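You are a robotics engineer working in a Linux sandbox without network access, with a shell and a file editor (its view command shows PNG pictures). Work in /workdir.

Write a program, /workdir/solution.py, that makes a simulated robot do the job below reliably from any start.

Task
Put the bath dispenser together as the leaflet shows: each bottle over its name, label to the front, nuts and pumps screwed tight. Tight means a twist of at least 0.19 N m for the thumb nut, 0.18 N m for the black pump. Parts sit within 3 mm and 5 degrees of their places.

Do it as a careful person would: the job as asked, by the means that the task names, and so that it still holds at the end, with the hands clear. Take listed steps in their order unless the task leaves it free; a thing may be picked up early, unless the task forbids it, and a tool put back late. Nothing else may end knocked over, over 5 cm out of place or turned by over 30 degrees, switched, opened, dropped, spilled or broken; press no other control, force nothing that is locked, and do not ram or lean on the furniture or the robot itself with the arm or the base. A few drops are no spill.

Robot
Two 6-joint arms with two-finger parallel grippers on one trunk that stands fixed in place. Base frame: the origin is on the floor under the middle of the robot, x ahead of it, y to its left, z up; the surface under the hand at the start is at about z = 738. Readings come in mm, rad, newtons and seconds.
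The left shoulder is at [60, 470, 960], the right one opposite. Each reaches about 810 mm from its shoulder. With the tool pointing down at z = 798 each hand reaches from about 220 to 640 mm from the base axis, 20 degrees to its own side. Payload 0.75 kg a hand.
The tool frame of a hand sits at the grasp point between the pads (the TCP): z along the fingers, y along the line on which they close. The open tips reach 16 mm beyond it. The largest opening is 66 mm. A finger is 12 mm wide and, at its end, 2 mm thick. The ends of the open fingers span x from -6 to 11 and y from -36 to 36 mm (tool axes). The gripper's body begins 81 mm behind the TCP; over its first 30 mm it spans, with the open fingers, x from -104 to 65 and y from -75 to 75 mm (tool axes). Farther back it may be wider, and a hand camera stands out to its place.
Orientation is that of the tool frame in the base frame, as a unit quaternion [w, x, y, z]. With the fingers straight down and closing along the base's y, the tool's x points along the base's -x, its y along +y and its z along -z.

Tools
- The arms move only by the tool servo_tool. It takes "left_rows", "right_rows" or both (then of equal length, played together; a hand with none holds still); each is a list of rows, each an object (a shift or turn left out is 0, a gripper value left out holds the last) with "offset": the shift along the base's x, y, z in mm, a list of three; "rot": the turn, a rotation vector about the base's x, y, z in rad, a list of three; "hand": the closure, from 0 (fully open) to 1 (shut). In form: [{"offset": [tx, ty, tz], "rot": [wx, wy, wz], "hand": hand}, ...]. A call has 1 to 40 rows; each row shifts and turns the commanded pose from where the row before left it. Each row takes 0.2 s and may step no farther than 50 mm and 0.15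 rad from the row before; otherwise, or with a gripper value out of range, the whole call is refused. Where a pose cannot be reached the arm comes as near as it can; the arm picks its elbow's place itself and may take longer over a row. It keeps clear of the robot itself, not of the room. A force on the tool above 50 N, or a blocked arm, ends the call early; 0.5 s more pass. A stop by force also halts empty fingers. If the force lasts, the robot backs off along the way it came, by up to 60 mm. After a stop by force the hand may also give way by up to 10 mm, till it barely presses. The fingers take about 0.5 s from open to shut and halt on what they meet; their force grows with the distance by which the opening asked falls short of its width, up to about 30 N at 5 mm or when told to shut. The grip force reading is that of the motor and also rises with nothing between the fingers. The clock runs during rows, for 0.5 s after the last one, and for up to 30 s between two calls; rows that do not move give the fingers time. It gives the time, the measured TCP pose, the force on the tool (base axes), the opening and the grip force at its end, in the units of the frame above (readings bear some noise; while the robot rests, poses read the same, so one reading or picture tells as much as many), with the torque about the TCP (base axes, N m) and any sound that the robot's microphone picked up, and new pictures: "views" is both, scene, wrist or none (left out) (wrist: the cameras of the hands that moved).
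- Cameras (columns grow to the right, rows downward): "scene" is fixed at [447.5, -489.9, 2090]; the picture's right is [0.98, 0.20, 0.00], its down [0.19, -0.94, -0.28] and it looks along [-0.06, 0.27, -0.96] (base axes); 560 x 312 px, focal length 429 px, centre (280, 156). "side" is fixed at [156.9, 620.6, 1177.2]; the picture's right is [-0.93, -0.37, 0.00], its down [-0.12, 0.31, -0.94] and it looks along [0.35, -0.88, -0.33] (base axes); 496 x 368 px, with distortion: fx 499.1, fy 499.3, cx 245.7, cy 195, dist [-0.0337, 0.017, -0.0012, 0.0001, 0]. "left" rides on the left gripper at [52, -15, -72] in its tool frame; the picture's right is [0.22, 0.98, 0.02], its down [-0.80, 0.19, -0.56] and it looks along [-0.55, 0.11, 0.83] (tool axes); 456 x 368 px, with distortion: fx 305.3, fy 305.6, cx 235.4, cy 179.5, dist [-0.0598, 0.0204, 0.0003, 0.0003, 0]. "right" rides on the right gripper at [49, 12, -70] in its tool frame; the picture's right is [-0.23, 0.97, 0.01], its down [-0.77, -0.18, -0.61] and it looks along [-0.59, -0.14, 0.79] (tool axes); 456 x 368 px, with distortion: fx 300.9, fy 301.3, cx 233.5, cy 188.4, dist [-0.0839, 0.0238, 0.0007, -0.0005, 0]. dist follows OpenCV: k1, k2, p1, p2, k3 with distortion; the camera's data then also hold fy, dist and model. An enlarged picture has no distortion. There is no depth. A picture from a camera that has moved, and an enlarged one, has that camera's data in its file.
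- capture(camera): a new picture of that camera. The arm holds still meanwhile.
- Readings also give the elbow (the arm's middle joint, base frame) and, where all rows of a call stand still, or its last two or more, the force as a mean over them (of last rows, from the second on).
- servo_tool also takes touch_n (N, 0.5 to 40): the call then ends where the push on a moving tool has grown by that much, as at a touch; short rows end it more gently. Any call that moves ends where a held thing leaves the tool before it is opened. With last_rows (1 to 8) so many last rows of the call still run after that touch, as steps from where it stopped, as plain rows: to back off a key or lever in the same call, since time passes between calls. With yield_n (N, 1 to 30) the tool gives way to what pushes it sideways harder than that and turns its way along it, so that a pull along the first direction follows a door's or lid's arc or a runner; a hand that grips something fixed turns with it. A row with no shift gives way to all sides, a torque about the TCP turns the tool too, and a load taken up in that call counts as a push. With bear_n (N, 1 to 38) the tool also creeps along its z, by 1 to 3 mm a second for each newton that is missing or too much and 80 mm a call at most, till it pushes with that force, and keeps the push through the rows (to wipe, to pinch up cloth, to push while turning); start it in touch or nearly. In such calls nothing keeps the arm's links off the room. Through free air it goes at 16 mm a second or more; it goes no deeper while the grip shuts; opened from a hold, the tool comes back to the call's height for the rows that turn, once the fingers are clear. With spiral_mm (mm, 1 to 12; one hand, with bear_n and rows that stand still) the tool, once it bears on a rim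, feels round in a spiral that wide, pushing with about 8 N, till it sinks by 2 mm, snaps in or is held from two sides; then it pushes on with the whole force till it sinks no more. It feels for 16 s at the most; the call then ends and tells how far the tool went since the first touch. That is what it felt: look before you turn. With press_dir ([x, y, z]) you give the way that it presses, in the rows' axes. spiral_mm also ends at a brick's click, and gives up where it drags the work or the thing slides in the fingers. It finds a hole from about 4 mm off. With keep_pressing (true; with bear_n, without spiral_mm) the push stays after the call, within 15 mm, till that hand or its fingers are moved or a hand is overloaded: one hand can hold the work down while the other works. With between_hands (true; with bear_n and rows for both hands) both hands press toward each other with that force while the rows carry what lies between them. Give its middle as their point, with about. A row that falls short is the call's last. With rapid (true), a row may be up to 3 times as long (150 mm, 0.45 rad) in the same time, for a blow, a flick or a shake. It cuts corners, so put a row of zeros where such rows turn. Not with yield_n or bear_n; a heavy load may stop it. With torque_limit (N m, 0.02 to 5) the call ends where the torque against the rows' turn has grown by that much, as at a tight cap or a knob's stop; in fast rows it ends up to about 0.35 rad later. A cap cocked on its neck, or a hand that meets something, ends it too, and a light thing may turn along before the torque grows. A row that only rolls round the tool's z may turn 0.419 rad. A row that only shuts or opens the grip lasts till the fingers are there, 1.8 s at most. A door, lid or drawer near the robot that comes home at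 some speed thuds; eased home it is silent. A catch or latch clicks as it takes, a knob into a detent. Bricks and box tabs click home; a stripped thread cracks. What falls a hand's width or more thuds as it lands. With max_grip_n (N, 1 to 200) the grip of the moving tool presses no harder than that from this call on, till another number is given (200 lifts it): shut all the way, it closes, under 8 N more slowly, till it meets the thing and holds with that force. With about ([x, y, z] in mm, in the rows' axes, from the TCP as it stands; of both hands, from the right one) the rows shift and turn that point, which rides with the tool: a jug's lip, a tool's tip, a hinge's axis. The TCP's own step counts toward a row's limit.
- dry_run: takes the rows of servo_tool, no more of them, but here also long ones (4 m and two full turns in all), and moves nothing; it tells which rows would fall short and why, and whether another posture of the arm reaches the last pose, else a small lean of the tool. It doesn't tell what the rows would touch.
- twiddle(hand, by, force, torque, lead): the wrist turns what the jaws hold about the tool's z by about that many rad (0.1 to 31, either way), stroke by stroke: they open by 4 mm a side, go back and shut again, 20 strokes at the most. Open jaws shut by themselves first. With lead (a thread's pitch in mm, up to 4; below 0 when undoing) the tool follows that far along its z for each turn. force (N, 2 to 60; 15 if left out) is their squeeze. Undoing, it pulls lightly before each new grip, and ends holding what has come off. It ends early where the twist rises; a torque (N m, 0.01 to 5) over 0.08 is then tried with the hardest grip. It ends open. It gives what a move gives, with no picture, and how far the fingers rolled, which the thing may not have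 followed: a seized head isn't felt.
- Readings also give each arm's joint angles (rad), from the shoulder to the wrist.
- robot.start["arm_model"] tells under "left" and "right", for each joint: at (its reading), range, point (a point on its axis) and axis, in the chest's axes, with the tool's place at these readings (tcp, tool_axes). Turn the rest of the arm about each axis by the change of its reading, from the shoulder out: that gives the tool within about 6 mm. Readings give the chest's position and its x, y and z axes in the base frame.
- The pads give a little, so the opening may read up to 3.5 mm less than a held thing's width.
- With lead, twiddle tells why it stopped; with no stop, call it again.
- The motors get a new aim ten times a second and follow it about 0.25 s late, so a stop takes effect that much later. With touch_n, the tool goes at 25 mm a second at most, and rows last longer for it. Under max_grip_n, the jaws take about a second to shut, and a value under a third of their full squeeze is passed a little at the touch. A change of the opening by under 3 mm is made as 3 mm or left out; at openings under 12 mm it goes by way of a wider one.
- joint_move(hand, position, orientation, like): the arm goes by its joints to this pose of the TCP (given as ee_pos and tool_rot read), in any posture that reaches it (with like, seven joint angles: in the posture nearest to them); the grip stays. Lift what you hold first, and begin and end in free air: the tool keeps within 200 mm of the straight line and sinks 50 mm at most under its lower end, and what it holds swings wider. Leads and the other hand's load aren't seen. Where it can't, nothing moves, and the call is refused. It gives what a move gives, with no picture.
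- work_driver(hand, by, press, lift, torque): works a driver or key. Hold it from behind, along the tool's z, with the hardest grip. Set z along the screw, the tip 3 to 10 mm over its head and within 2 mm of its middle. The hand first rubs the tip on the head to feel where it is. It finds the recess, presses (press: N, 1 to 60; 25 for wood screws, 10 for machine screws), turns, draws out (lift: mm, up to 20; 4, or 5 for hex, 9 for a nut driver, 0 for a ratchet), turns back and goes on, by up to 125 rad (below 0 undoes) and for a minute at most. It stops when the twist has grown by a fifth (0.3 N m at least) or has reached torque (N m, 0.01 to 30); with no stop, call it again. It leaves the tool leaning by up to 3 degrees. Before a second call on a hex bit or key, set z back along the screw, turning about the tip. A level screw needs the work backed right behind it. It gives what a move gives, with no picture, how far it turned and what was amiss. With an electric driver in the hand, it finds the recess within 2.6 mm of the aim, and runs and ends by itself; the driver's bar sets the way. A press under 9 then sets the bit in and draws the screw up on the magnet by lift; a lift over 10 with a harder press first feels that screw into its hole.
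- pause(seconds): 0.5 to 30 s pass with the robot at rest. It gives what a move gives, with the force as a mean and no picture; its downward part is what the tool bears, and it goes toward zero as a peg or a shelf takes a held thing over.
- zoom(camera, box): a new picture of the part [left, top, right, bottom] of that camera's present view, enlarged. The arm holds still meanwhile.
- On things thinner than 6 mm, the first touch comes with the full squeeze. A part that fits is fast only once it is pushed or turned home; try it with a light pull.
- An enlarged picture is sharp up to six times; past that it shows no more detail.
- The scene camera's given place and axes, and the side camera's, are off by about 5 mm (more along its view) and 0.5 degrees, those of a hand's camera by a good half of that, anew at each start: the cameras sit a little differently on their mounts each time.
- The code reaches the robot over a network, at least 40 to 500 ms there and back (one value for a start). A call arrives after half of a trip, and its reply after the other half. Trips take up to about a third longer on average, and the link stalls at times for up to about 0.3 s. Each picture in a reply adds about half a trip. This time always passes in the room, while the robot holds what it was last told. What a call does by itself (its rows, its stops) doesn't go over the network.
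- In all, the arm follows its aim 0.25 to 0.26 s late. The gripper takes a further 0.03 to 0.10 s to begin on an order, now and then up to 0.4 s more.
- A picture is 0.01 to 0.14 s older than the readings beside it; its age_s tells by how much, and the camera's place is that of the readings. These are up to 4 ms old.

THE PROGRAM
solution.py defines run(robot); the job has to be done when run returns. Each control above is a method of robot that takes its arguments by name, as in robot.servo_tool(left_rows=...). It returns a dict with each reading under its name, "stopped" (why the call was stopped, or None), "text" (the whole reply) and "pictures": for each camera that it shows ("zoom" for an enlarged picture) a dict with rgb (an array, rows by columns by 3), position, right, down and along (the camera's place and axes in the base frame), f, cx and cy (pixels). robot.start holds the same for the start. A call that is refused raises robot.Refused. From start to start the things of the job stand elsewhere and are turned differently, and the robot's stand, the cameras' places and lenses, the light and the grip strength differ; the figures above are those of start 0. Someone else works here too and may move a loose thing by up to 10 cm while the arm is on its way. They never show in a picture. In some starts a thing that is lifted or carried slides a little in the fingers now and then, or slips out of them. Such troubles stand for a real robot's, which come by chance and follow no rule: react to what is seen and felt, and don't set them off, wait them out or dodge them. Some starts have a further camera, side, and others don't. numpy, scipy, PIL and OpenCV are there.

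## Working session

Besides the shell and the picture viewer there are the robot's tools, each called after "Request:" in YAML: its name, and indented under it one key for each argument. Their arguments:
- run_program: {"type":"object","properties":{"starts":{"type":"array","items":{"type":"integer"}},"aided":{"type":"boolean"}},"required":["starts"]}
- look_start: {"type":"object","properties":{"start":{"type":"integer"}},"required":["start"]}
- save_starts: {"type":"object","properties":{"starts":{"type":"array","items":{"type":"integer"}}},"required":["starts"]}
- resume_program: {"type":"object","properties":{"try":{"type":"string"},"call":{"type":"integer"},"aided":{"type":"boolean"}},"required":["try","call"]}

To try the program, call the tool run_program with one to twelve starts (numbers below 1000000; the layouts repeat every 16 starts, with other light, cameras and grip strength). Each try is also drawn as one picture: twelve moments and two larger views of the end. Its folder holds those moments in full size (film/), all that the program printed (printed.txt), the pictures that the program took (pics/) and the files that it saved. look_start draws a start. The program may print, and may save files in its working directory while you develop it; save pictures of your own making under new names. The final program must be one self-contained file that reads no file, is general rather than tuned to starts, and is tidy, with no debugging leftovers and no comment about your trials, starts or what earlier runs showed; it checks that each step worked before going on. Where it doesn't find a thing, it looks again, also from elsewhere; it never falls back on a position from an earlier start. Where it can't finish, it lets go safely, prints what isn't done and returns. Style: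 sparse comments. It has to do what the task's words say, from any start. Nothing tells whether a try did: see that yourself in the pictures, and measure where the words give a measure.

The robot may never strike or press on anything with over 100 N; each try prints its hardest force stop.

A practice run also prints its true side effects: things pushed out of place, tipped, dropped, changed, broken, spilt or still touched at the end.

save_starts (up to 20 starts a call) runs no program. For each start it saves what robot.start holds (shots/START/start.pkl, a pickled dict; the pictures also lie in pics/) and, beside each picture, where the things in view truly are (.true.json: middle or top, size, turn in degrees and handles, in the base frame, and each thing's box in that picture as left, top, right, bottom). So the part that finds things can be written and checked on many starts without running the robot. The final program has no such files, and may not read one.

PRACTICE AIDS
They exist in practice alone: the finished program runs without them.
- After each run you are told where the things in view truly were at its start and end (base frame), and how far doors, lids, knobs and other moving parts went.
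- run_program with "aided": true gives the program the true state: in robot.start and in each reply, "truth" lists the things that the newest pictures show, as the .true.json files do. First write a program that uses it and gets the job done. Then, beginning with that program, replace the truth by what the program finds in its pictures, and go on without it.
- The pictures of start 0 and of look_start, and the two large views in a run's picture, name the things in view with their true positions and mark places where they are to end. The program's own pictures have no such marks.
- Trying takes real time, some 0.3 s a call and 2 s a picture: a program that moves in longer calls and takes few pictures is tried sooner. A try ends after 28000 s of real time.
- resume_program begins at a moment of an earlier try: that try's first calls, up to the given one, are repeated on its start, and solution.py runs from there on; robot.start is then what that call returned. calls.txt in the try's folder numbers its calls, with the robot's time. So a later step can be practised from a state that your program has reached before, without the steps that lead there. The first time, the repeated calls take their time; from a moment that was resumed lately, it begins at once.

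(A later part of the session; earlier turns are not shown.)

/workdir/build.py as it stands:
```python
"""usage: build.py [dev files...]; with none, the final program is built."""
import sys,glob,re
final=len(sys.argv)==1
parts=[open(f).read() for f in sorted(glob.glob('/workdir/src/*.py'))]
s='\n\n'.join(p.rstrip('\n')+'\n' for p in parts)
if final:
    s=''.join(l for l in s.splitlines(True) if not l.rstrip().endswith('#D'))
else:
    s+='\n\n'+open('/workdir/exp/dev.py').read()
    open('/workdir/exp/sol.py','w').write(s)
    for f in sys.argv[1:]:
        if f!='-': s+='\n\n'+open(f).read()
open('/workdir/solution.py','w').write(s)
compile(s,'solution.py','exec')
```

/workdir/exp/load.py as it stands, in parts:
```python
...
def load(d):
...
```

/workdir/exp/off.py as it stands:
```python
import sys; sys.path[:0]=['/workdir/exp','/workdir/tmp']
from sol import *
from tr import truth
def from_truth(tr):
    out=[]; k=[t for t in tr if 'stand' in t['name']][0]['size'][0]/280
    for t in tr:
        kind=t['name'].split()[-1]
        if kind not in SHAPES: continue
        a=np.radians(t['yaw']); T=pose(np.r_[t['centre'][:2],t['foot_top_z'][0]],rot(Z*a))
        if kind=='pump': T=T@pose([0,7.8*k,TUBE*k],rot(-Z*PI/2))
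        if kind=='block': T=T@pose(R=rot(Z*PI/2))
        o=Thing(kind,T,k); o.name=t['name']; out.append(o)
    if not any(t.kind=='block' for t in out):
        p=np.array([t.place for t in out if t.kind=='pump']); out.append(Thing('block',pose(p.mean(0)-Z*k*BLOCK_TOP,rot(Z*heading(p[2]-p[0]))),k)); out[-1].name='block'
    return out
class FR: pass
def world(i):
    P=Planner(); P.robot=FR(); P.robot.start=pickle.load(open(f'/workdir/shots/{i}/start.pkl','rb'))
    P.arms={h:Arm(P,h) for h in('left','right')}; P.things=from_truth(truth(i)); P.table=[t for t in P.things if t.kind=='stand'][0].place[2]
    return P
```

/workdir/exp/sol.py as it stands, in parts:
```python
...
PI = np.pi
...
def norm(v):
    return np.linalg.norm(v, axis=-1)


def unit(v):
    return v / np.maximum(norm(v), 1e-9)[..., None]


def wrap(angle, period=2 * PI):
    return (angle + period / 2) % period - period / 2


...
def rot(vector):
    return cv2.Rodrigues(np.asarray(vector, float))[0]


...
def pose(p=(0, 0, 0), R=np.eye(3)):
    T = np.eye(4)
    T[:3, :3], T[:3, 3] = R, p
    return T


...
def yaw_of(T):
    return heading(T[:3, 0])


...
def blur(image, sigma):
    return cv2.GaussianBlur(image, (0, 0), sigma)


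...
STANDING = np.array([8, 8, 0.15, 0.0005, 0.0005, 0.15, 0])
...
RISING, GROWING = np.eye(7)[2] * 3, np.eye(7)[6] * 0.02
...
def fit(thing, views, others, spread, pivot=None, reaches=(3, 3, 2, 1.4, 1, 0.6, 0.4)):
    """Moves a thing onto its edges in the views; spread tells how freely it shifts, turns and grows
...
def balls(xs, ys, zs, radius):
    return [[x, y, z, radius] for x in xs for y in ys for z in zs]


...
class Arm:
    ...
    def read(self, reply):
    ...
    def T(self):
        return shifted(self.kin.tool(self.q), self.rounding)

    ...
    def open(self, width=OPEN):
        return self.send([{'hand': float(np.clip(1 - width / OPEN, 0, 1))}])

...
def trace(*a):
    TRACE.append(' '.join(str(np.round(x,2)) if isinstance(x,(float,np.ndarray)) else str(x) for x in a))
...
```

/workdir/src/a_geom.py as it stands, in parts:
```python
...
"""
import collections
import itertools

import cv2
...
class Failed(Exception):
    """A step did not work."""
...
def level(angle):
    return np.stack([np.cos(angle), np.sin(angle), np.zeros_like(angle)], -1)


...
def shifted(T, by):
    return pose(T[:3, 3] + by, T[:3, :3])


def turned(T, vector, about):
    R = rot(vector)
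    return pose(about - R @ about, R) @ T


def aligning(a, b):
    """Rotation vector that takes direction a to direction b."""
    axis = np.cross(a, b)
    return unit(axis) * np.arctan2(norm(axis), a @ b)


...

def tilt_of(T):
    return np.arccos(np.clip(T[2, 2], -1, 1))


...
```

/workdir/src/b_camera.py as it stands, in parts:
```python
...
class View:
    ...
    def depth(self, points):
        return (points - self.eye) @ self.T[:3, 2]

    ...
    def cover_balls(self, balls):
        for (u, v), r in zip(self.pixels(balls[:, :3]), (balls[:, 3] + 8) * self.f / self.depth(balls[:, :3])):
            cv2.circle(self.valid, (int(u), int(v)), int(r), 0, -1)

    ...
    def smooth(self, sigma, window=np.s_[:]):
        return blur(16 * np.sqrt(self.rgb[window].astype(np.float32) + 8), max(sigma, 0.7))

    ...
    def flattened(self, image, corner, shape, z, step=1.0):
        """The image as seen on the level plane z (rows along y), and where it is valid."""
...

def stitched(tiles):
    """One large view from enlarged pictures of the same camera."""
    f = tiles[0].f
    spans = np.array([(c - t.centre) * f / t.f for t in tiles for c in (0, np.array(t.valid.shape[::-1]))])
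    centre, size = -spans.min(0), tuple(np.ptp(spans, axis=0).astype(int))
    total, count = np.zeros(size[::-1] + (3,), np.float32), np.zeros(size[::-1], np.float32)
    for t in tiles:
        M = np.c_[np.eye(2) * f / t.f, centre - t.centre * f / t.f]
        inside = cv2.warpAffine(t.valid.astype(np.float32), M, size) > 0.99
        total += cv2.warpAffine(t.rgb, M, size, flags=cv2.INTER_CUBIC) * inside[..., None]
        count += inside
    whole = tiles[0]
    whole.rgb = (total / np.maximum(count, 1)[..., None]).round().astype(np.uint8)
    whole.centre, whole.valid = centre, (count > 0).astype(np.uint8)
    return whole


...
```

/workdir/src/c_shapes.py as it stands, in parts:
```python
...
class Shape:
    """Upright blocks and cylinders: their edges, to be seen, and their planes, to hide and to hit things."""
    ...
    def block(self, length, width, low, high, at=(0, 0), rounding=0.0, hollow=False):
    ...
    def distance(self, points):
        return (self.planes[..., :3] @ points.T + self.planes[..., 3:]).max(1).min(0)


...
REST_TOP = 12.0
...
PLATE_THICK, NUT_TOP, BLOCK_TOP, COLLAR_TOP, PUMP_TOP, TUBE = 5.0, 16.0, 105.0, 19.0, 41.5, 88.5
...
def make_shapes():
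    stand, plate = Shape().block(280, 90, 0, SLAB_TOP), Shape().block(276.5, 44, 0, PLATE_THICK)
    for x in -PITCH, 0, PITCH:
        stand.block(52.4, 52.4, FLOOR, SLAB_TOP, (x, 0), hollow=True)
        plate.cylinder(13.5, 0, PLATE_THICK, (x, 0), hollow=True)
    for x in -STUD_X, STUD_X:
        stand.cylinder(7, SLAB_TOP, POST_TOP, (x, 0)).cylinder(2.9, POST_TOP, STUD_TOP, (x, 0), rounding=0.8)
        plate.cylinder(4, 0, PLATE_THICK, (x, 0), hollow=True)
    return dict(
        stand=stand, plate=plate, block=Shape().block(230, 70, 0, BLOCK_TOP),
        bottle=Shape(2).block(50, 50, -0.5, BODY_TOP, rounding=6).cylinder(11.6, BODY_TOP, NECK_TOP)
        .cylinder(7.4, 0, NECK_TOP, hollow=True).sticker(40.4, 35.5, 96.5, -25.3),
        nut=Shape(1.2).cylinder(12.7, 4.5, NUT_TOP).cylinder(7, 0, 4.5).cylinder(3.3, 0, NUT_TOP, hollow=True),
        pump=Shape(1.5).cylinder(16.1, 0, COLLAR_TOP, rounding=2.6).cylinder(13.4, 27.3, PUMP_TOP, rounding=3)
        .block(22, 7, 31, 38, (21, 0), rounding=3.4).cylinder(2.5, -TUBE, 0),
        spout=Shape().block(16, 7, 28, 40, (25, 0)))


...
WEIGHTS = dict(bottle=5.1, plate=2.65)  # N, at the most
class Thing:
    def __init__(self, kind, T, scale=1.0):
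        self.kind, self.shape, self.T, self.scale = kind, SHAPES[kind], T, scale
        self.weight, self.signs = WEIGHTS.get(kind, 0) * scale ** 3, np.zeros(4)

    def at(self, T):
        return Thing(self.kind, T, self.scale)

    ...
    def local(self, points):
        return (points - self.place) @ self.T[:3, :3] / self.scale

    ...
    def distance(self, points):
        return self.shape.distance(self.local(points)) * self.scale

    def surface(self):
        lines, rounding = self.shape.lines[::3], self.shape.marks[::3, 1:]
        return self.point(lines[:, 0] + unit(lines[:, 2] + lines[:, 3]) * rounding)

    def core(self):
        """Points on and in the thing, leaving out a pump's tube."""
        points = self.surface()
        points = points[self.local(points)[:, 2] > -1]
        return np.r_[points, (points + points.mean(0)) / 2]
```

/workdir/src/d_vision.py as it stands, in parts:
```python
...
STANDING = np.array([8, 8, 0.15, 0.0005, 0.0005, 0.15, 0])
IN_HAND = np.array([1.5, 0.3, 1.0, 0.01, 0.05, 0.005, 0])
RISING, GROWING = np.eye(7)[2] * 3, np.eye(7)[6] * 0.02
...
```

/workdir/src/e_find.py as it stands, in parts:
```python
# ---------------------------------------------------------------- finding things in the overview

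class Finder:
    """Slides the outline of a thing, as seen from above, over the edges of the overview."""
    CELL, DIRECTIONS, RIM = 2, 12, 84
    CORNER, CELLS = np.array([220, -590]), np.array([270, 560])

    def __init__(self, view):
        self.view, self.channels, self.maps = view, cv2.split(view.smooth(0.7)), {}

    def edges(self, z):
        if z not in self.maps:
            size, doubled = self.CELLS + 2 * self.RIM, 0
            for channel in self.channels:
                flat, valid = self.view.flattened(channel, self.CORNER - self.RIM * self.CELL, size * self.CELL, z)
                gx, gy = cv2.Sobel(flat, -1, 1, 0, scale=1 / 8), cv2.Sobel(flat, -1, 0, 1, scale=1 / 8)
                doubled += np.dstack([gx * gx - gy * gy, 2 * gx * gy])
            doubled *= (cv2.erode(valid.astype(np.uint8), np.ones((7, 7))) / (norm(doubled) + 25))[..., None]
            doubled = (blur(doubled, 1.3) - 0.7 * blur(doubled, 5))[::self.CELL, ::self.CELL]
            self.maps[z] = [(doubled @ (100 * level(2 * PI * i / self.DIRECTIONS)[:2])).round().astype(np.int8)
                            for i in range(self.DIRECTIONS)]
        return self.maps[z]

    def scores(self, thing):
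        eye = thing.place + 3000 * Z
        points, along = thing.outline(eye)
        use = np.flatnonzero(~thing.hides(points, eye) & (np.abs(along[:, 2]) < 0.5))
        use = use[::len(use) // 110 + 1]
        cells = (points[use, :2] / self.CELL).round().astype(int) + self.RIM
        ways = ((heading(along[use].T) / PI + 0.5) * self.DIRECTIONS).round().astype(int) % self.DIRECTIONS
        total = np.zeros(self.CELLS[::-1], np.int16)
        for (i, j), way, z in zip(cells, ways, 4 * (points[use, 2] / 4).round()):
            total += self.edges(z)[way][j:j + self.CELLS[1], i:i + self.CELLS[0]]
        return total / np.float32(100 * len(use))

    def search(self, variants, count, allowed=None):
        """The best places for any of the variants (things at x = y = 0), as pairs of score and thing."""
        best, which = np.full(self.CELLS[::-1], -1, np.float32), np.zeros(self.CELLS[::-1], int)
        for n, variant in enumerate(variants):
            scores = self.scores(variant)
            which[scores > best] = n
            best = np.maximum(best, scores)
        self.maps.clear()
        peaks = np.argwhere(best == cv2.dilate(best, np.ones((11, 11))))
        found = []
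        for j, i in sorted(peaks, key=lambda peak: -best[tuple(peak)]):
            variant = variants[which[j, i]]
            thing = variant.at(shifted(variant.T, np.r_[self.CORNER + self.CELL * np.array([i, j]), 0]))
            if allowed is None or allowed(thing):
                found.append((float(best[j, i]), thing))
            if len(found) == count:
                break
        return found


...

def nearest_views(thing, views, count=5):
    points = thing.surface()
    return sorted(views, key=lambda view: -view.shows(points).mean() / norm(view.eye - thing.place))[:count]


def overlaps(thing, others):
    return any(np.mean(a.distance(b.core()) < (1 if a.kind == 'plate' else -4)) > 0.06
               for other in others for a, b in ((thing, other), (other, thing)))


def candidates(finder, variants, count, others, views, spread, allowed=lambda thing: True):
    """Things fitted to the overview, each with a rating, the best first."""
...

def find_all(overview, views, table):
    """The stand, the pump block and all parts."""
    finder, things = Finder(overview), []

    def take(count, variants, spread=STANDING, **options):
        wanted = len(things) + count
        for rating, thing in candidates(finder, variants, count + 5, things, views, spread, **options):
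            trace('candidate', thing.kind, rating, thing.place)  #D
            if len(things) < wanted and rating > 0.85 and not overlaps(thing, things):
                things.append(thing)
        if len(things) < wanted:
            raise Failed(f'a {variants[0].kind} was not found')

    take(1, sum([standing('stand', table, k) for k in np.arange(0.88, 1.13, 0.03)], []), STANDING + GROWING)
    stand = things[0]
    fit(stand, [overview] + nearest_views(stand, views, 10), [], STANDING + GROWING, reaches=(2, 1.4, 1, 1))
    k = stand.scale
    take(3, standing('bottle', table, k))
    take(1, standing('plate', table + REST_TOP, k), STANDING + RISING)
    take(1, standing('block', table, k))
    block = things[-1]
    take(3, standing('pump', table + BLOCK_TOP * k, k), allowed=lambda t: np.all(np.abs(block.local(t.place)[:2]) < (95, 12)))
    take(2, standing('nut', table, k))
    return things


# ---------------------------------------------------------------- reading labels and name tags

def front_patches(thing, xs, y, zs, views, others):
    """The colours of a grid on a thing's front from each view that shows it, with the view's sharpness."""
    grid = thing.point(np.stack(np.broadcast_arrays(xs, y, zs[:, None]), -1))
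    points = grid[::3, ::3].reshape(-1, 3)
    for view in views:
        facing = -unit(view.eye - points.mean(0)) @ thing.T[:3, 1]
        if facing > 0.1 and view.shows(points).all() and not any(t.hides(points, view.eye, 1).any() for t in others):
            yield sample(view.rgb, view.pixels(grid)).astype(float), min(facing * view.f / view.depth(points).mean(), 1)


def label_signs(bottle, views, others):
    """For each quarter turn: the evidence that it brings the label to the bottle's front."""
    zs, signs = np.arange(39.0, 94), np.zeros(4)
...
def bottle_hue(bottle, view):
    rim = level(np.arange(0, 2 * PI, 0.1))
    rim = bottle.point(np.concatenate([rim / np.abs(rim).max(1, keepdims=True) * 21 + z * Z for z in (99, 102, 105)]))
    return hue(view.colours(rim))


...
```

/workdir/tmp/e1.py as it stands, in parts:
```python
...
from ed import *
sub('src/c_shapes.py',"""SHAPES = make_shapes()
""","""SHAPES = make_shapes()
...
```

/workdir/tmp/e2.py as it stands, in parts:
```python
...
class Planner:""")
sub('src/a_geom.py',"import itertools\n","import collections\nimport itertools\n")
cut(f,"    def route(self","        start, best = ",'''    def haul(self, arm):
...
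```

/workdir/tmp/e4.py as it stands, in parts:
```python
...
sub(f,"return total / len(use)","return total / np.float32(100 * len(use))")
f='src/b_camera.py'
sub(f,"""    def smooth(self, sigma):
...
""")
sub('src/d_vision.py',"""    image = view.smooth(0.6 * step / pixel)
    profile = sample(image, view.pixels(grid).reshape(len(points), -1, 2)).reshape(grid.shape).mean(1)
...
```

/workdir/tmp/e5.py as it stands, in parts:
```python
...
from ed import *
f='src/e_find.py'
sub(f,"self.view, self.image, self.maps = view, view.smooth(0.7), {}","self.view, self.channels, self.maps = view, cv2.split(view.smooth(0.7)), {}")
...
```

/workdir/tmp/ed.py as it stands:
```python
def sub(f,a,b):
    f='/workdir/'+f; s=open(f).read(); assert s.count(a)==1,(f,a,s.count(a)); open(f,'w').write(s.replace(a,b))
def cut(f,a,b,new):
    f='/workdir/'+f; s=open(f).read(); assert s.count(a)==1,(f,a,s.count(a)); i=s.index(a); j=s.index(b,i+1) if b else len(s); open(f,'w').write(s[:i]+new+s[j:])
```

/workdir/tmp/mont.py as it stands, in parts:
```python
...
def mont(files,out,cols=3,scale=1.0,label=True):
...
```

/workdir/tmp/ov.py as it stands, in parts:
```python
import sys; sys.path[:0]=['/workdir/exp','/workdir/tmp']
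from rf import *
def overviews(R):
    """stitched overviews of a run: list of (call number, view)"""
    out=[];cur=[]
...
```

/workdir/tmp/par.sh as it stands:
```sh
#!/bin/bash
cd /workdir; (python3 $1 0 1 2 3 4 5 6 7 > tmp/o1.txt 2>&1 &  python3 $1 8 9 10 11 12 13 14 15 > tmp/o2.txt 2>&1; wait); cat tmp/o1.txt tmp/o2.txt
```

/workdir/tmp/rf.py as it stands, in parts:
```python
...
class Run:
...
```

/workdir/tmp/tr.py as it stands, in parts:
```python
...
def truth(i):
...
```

```bash
cd /workdir && python3 - <<'E'
import sys; sys.path[:0]=['exp','tmp']
from ov import *
print({t['tilt'] for i in map(int,os.listdir('shots')) for t in truth(i)})
ims=[]
for d,w in (('017_start5',(2,3)),('017_start5',(4,5)),('017_start1',(4,5)),('019_start13',(5,6)),('019_start7',(5,6)),('019_start3',(4,5))):
    O=overviews(Run(d)); a,b=[np.log(blur(O[j][1].rgb.astype(np.float32),1.5)+12) for j in w]
    D=b-a; D=norm(D-np.median(D[::9,::9],axis=(0,1))); print(d,len(O),D.shape,np.percentile(D,[50,90,95]).round(3))
    im=O[w[1]][1].rgb[:,:,::-1].copy(); im[D>.1]=im[D>.1]//2+np.uint8([0,0,127]); ims.append(im)
mont(ims,'tmp/m.png',3,.45)
E
```

```text
{0}
017_start5 10 (931, 1661) [0.01 0.02 0.03]
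017_start5 10 (931, 1661) [0.   0.01 0.03]
017_start1 8 (1128, 1656) [0.   0.01 0.02]
019_start13 11 (1084, 1110) [0.01 0.02 0.03]
019_start7 11 (1276, 1108) [0.01 0.03 0.04]
019_start3 11 (1166, 1109) [0.   0.02 0.03]
```

View /workdir/tmp/m.png

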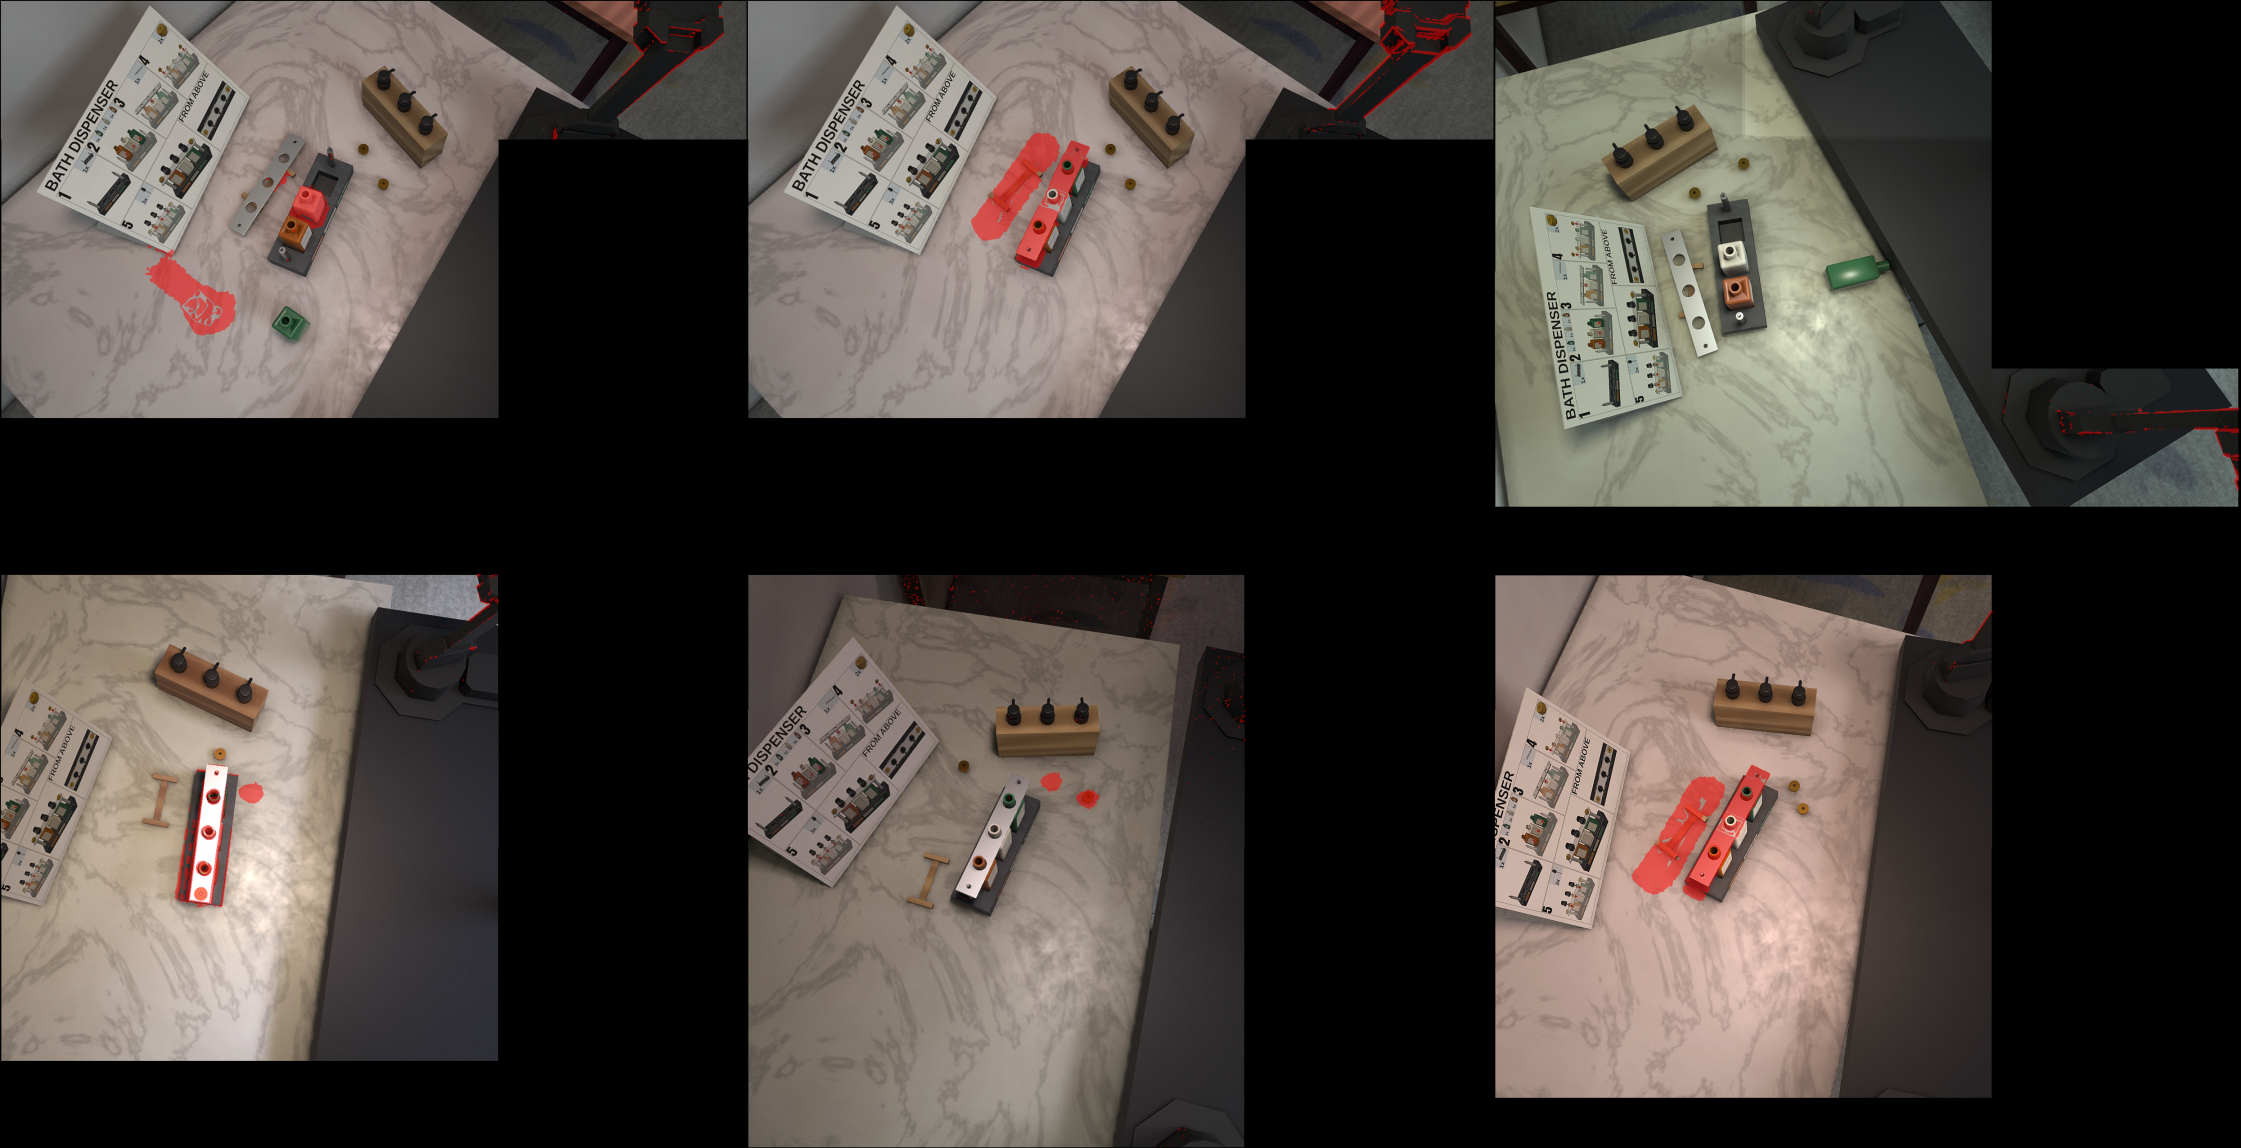

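```bash
cd /workdir && cp -r src tmp/src020
python3 - <<'E'
import sys; sys.path[:0]=['tmp']
from ed import *
sub('src/c_shapes.py',"""        bottle=Shape(2)""","""        rest=Shape(1.5).block(11, 56, -12, 0, (-51.5, 0)).block(11, 56, -12, 0, (51.5, 0)).block(92, 17, -12, -6),
        bottle=Shape(2)""")
sub('src/e_find.py',"""def find_all(""","""def find_rest(plate, views, others):
    \"\"\"The rest, of which only the ends stick out under the plate.\"\"\"
    def support(rest):
        share, count = fit(rest, views, others, STANDING / 2 + GROWING, reaches=(5, 4, 3, 2, 1.4, 1))
        return (share - 0.25) * count

    return max((Thing('rest', plate.T @ pose(R=rot(Z * yaw)), scale)
                for yaw in np.arange(-0.6, 0.61, 0.12) for scale in (0.95, 1.05, 1.15)), key=support)


def find_all(""")
E
python3 build.py - ; cat > tmp/rest.py <<'E'
import sys; sys.path[:0]=['/workdir/exp']
from cal_all import *
for i in map(int,sys.argv[1:]):
    d=pickle.load(open(f'tmp/cal{i}.pkl','rb')); T=[Thing(*t[:3]) for t in pickle.load(open(f'tmp/things{i}.pkl','rb'))]; t0=time.time()
    g=[t for t in truth(i) if 'rest' in t['name']][0]
    r=find_rest(T[4],[d['ov']]+nearest_views(T[4],d['V'],2),T)
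    print(i,(r.place-g['centre'])[:2].round(1),round(np.degrees(wrap(yaw_of(r.T)-np.radians(g['yaw']),PI)),1),round(r.scale*114-g['size'][0],1),'%.0fs'%(time.time()-t0),flush=True)
E
tmp/par.sh tmp/rest.py
```

```text
0 [ 5.7 -1.2] -4.6 -2.5 2s
1 [0.4 4.4] 0.1 -3.1 2s
2 [-3.4 -4.2] -1.1 -0.8 2s
Traceback (most recent call last):
  File "/workdir/tmp/rest.py", line 5, in <module>
    g=[t for t in truth(i) if 'rest' in t['name']][0]
      ~~~~~~~~~~~~~~~~~~~~~~~~~~~~~~~~~~~~~~~~~~~~^^^
IndexError: list index out of range
8 [7.1 1.7] 0.4 -0.5 2s
9 [3.  2.9] -0.6 -0.2 2s
10 [3.3 9.1] -2.1 -15.2 2s
11 [ 1.5 -2.5] -3.6 -2.3 2s
12 [3.1 2.6] 0.2 -0.1 2s
13 [-1.7 -5.7] -1.0 0.6 2s
14 [ 4.9 -2.9] -0.2 -0.0 2s
15 [ 2.  -3.8] -2.6 -11.9 2s
```

```bash
cd /workdir && python3 - <<'E'
import sys; sys.path[:0]=['tmp']
from ed import *
cut('src/e_find.py',"    return max((Thing('rest'","\n\ndef find_all","""    trials = itertools.product((-4, 4), np.arange(-0.6, 0.61, 0.1), (0.97, 1.07, 1.17))
    return max((Thing('rest', plate.T @ pose(Y * y, rot(Z * yaw)), scale) for y, yaw, scale in trials), key=support)
""")
sub('tmp/rest.py',"g=[t for t in truth(i) if 'rest' in t['name']][0]","g=([t for t in truth(i) if 'rest' in t['name']]+[None])[0]; p=[t for t in truth(i) if 'locking' in t['name']][0]\n    if not g: continue")
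sub('tmp/rest.py',"(r.place-g['centre'])","(r.place-g['centre']-T[4].place+p['centre'])")
E
python3 build.py - ; tmp/par.sh tmp/rest.py | tr '\n' '|'
```

```text
0 [0.2 1. ] -1.2 -0.2 4s|1 [1.3 1.4] -0.0 -2.8 4s|2 [-0.4 -0.2] -1.0 -0.8 5s|4 [ 8.6 -0.9] -8.2 2.5 3s|5 [1.1 0.2] 0.2 -0.2 5s|6 [ 0.9 -6.6] -0.6 -12.1 5s|7 [4.  5.5] 5.9 -6.4 4s|8 [0.7 0.3] 0.3 -0.4 4s|9 [0.3 0. ] -0.5 -0.1 4s|10 [5.  0.6] 1.0 0.2 4s|11 [2.4 0.2] -3.5 -1.9 4s|12 [-3.  -1.1] -3.4 -0.1 5s|13 [-0.1 -0.2] -1.4 0.3 4s|14 [ 0.6 -0.4] -0.2 0.0 4s|15 [ 4.3 -1.4] -2.3 0.8 5s|
```

```bash
cd /workdir && python3 - <<'E'
import sys; sys.path[:0]=['exp','tmp']
from off import *
area=np.stack(np.meshgrid(np.arange(260,700,30),np.arange(-480,400,30),[745,850]),-1).reshape(-1,3)
for i in (28,0,47,21,23,17):
    P=world(i); eye=np.array(P.robot.start['pictures']['scene']['position'])
    for a in P.arms.values():
        out=[]
        for w,l,f in itertools.product((-1.2,-1.9,-.6),(-.1,.45,-.7),(1.6,)):
            q=np.array([w*a.side,l,1.5-l,0,1.5,0]); body=a.body(q,66); body=np.r_[body,np.linspace(body[-1]+(0,0,0,25),np.r_[a.kin.shoulder,55],8)]
            body=body[body[:,3]>0]; rays=unit(area-eye); c=body[:,:3]-eye; t=np.maximum(rays@c.T,0)
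            out.append('%.2f'%np.mean(((c*c).sum(1)-t*t<(body[:,3]+15)**2).any(1)))
        print(i,a.name,*out)
E
```

```text
28 left 0.00 0.00 0.00 0.00 0.00 0.00 0.00 0.00 0.00
28 right 0.59 0.15 0.13 0.00 0.00 0.00 0.65 0.67 0.62
0 left 0.00 0.00 0.00 0.00 0.00 0.00 0.00 0.00 0.00
0 right 0.00 0.00 0.00 0.00 0.00 0.00 0.00 0.00 0.00
47 left 0.00 0.00 0.00 0.00 0.00 0.00 0.00 0.00 0.00
47 right 0.00 0.00 0.00 0.00 0.00 0.00 0.00 0.00 0.00
21 left 0.00 0.00 0.00 0.00 0.00 0.00 0.00 0.00 0.00
21 right 0.00 0.00 0.00 0.00 0.00 0.00 0.00 0.00 0.00
23 left 0.00 0.00 0.00 0.00 0.00 0.00 0.00 0.00 0.00
23 right 0.00 0.00 0.00 0.00 0.00 0.00 0.00 0.00 0.00
17 left 0.00 0.00 0.00 0.00 0.00 0.00 0.00 0.00 0.00
17 right 0.00 0.00 0.00 0.00 0.00 0.00 0.00 0.00 0.00
```

```bash
cd /workdir && python3 - <<'E'
import sys; sys.path[:0]=['tmp']
from ed import *
# ---- geometry, pictures, shapes
sub('src/a_geom.py',"""def tilt_of(T):""","""def twist_of(T):
    \"\"\"The share of a turn that is about the vertical.\"\"\"
    return np.arctan2(T[1, 0] - T[0, 1], T[0, 0] + T[1, 1])


def tilt_of(T):""")
sub('src/b_camera.py',"""        for (u, v), r in zip(""","""        balls = balls[self.depth(balls[:, :3]) > 20]
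        for (u, v), r in zip(""")
sub('src/b_camera.py',"""def stitched(tiles):""","""def changed(before, after):
    \"\"\"The later view, valid only round what differs from the earlier one.\"\"\"
    differs = 0
    for a, b in zip(cv2.split(before.rgb), cv2.split(after.rgb)):
        gain = np.log((blur(b.astype(np.float32), 1.5) + 12) / (blur(a.astype(np.float32), 1.5) + 12))
        differs += (gain - np.median(gain[after.valid > 0])) ** 2
    marks = cv2.erode((differs > 0.01) * before.valid * after.valid, np.ones((3, 3)))
    view = copy.copy(after)
    view.valid = cv2.dilate(marks, np.ones((25, 25))) * after.valid
    return view


def stitched(tiles):""")
sub('src/a_geom.py',"import collections\n","import collections\nimport copy\n")
sub('src/c_shapes.py',"""        return np.r_[points, (points + points.mean(0)) / 2]""","""        return np.r_[points, (points + points.mean(0)) / 2]

    def middle(self):
        return self.core().mean(0)

    def resting(self, R, z):
        \"\"\"The thing turned as R, with its middle at x = y = 0 and its lowest point at z.\"\"\"
        thing = self.at(pose(R=R))
        return self.at(pose(np.r_[-thing.middle()[:2], z - thing.surface()[:, 2].min()], R))""")
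sub('src/c_shapes.py',"self.weight, self.signs = WEIGHTS.get(kind, 0) * scale ** 3, np.zeros(4)","self.weight, self.signs, self.hue = WEIGHTS.get(kind, 0) * scale ** 3, np.zeros(4), None")
sub('src/d_vision.py',"IN_HAND =","LOOSE = np.array([8, 8, 8, 0.15, 0.15, 0.15, 0])\nIN_HAND =")

# ---- finder
cut('src/e_find.py',"# ---------------------------------------------------------------- finding things","    def scores(","""# ---------------------------------------------------------------- finding things

class Finder:
    \"\"\"Slides the outline of a thing, as seen from above, over the edges of a view.\"\"\"
    CELL, DIRECTIONS = 2, 12
    CORNER, CELLS = np.array([200, -590]), np.array([290, 560])

    def __init__(self, view, table):
        self.view, self.channels, self.maps, self.rim = view, cv2.split(view.smooth(0.7)), {}, 0
        x, y, w, h = cv2.boundingRect(view.flattened(view.valid, self.CORNER, self.CELLS, table, self.CELL)[1].astype(np.uint8))
        low = np.maximum((x - 30, y - 30), 0)
        self.corner, self.cells = self.CORNER + self.CELL * low, np.minimum((x + w + 30, y + h + 30), self.CELLS) - low

    def edges(self, z):
        if z not in self.maps:
            size, doubled = self.cells + 2 * self.rim, 0
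            for channel in self.channels:
                flat, valid = self.view.flattened(channel, self.corner - self.rim * self.CELL, size * self.CELL, z)
                gx, gy = cv2.Sobel(flat, -1, 1, 0, scale=1 / 8), cv2.Sobel(flat, -1, 0, 1, scale=1 / 8)
                doubled += np.dstack([gx * gx - gy * gy, 2 * gx * gy])
            doubled *= (cv2.erode(valid.astype(np.uint8), np.ones((7, 7))) / (norm(doubled) + 25))[..., None]
            doubled = (blur(doubled, 1.3) - 0.7 * blur(doubled, 5))[::self.CELL, ::self.CELL]
            self.maps[z] = [(doubled @ (100 * level(2 * PI * i / self.DIRECTIONS)[:2])).round().astype(np.int8)
                            for i in range(self.DIRECTIONS)]
        return self.maps[z]

""")
s=open('src/e_find.py').read()
i=s.index("    def scores("); j=s.index("YAWS =")
b=s[i:j].replace('self.RIM','self.rim').replace('self.CELLS','self.cells').replace('self.CORNER','self.corner')
b=b.replace("        for n, variant in enumerate","        self.rim = int(max(norm(variant.surface()[:, :2]).max() for variant in variants) / self.CELL) + 12\n        for n, variant in enumerate")
open('src/e_find.py','w').write(s[:i]+b+s[j:])
cut('src/e_find.py',"YAWS =","def nearest_views","""# In degrees: the range and step of the yaws of a standing thing; the tilts and rolls of a fallen one.
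YAWS = dict(stand=(180, 1.5), plate=(180, 1.5), block=(180, 2), bottle=(90, 6), nut=(12, 12), pump=(360, 8))
FALLS = dict(bottle=((0, 20, 45, 70, 90, 110), (0, 45)), plate=((0, 15, 25, 38), (-45, 0, 45)),
             nut=((0, 38, 90, 180), (0,)), pump=((0, 30, 60, 90, 115, 180), range(0, 360, 60)))


def standing(kind, z, scale):
    return [Thing(kind, pose(Z * z, rot(Z * yaw)), scale) for yaw in np.radians(np.arange(0, *YAWS[kind]))]


def fallen(part, z, tilt):
    yaws, axis = np.radians(np.arange(0, 360, YAWS[part.kind][1])), X if part.kind == 'plate' else Z
    rolled = [part.resting(rot(Y * np.radians(tilt)) @ rot(axis * np.radians(roll)), z) for roll in FALLS[part.kind][1]]
    return [thing.at(pose(R=rot(Z * yaw)) @ thing.T) for thing in rolled for yaw in yaws]


""")
cut('src/e_find.py',"def find_all(","# ---------------------------------------------------------------- reading",'''def find_all(overview, views, table):
    """The stand, the parts and what holds them: from the overview, or else from the hands' pictures."""
    things = []

    def take(count, variants, spread=STANDING, **options):
        wanted = len(things) + count
        for view in [overview] + views:
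            for rating, thing in candidates(Finder(view, table), variants, count + 5, things, views, spread, **options):
                trace('candidate', view.name, thing.kind, rating, thing.place)  #D
                if rating > (1.05 if view is overview else 1.25) and not overlaps(thing, things):
                    things.append(thing)
                if len(things) == wanted:
                    return things[-1]
        raise Failed(f'a {variants[0].kind} was not found')

    stand = take(1, sum([standing('stand', table, k) for k in np.arange(0.88, 1.13, 0.03)], []), STANDING + GROWING)
    fit(stand, [overview] + nearest_views(stand, views, 10), [], STANDING + GROWING, reaches=(2, 1.4, 1, 1))
    k = stand.scale
    take(3, standing('bottle', table, k))
    plate = take(1, standing('plate', table + REST_TOP, k), STANDING + RISING)
    block = take(1, standing('block', table, k))
    take(3, standing('pump', table + BLOCK_TOP * k, k), allowed=lambda t: np.all(np.abs(block.local(t.place)[:2]) < (95, 12)))
    things.append(find_rest(plate, [overview] + nearest_views(plate, views, 2), things))
    take(2, standing('nut', table, k))
    return things


class Tracker:
    """Finds the whole pose of a part that may have fallen, lie or lean anyhow."""

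    def __init__(self, part, others, table):
        self.part, self.others, self.table = part, others, table
        self.random = np.random.default_rng(0)

    def gap(self, thing):
        """How far the thing floats over all that could bear it, or lies in the table."""
        points = thing.surface()
        height = points[:, 2].min() - self.table
        return max(-height, min([height] + [other.distance(points).min() for other in self.others]), 0)

    def rated(self, T, views):
        thing = self.part.at(T)
        spread = LOOSE if len(views) > 1 else LOOSE * (1, 1, 0.02, 0.3, 0.3, 1, 1)
        share, count = fit(thing, views, self.others, spread, pose(thing.middle()), (5, 4, 3, 2, 1.4, 1, 0.6))
        rating = share * count / (count + 15 * len(views)) - 0.01 * max(self.gap(thing) - (3 if len(views) > 1 else 20), 0)
        if self.part.hue is not None and views[0].name == 'scene':
            rating -= 0.5 * max(norm(bottle_hue(thing, views[0]) - self.part.hue) - 0.25, 0)
        return rating, thing

    def best(self, poses, views):
        return sorted((self.rated(T, views) for T in poses), key=lambda pair: -pair[0])

    def leads(self, view, searched, heights):
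        """Groups of poses that fit the searched part of one view at about the same spot, the likeliest first."""
        finder = Finder(searched, self.table)
        found = self.best([thing.T for z, tilt in itertools.product(heights, FALLS[self.part.kind][0])
                           for _, thing in finder.search(fallen(self.part, self.table + z, tilt), 3)], [view])
        while found and found[0][0] > 0.2:
            ray, size = unit(found[0][1].middle() - view.eye), np.ptp(self.part.core(), axis=0).max()
            near = [norm(np.cross(thing.middle() - view.eye, ray)) < 0.5 * size for _, thing in found]
            trace('lead', view.name, found[0][0], found[0][1].middle(), np.degrees(tilt_of(found[0][1].T)), sum(near))  #D
            yield [thing for _, thing in itertools.compress(found, near)][:16]
            found = list(itertools.compress(found, np.logical_not(near)))

    def settled(self, lead, views):
        """The best pose and its rating, from guesses along the first view's line of sight and from shaking them."""
        found = self.best([shifted(t.T, by * unit(t.middle() - views[0].eye)) for t in lead for by in (-14, 0, 14)], views)
        for size in 0.5, 0.3, 0.15, 0.05:
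            shaken = [shifted(turned(t.T, self.random.normal(0, size, 3) * 15 / self.radii(t) @ t.T[:3, :3].T, t.middle()),
                              self.random.normal(0, 3, 3)) for _, t in found[:4] * 5]
            found = sorted(found[:4] + self.best(shaken, views), key=lambda pair: -pair[0])
        rating, thing = found[0]
        for up in Z, -Z:
            if thing.T[:3, 2] @ up > np.cos(1.2 / self.radii(thing).max()):
                thing.T = turned(thing.T, aligning(thing.T[:3, 2], up), thing.middle())
        return rating, thing.T

    @staticmethod
    def radii(thing):
        extent = np.ptp(thing.local(thing.core()), axis=0) / 2
        return np.hypot(np.roll(extent, 1), np.roll(extent, 2))


''')
E
grep -h "candidate" runs/019*/trace.txt runs/017*/trace.txt | awk '{k=$4; print k,$5}' | python3 -c "
import sys,collections,itertools
rows=[l.split() for l in sys.stdin]; N=dict(stand=1,bottle=3,plate=1,block=1,pump=3,nut=2); D=collections.defaultdict(list)
for k,g in itertools.groupby(rows,key=lambda r:r[0]):
    g=[float(x[1]) for x in g]+[0]; D[k].append((g[N[k]-1],g[N[k]]))
for k,v in D.items(): print(k,'true min',sorted(a for a,b in v)[:4],'false max',sorted(b for a,b in v)[-4:])
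"
```

```text
stand true min [1.67, 1.7, 1.71, 1.73] false max [1.2, 1.2, 1.21, 1.23]
bottle true min [1.23, 1.28, 1.29, 1.31] false max [0.76, 0.8, 0.81, 0.84]
plate true min [1.27, 1.29, 1.37, 1.41] false max [1.35, 1.38, 1.43, 1.46]
block true min [1.18, 1.18, 1.48, 1.51] false max [1.35, 1.37, 1.46, 1.51]
pump true min [1.16, 1.21, 1.34, 1.34] false max [0.59, 0.6, 0.6, 0.67]
nut true min [1.09, 1.2, 1.26, 1.31] false max [0.72, 0.76, 0.8, 0.84]
```

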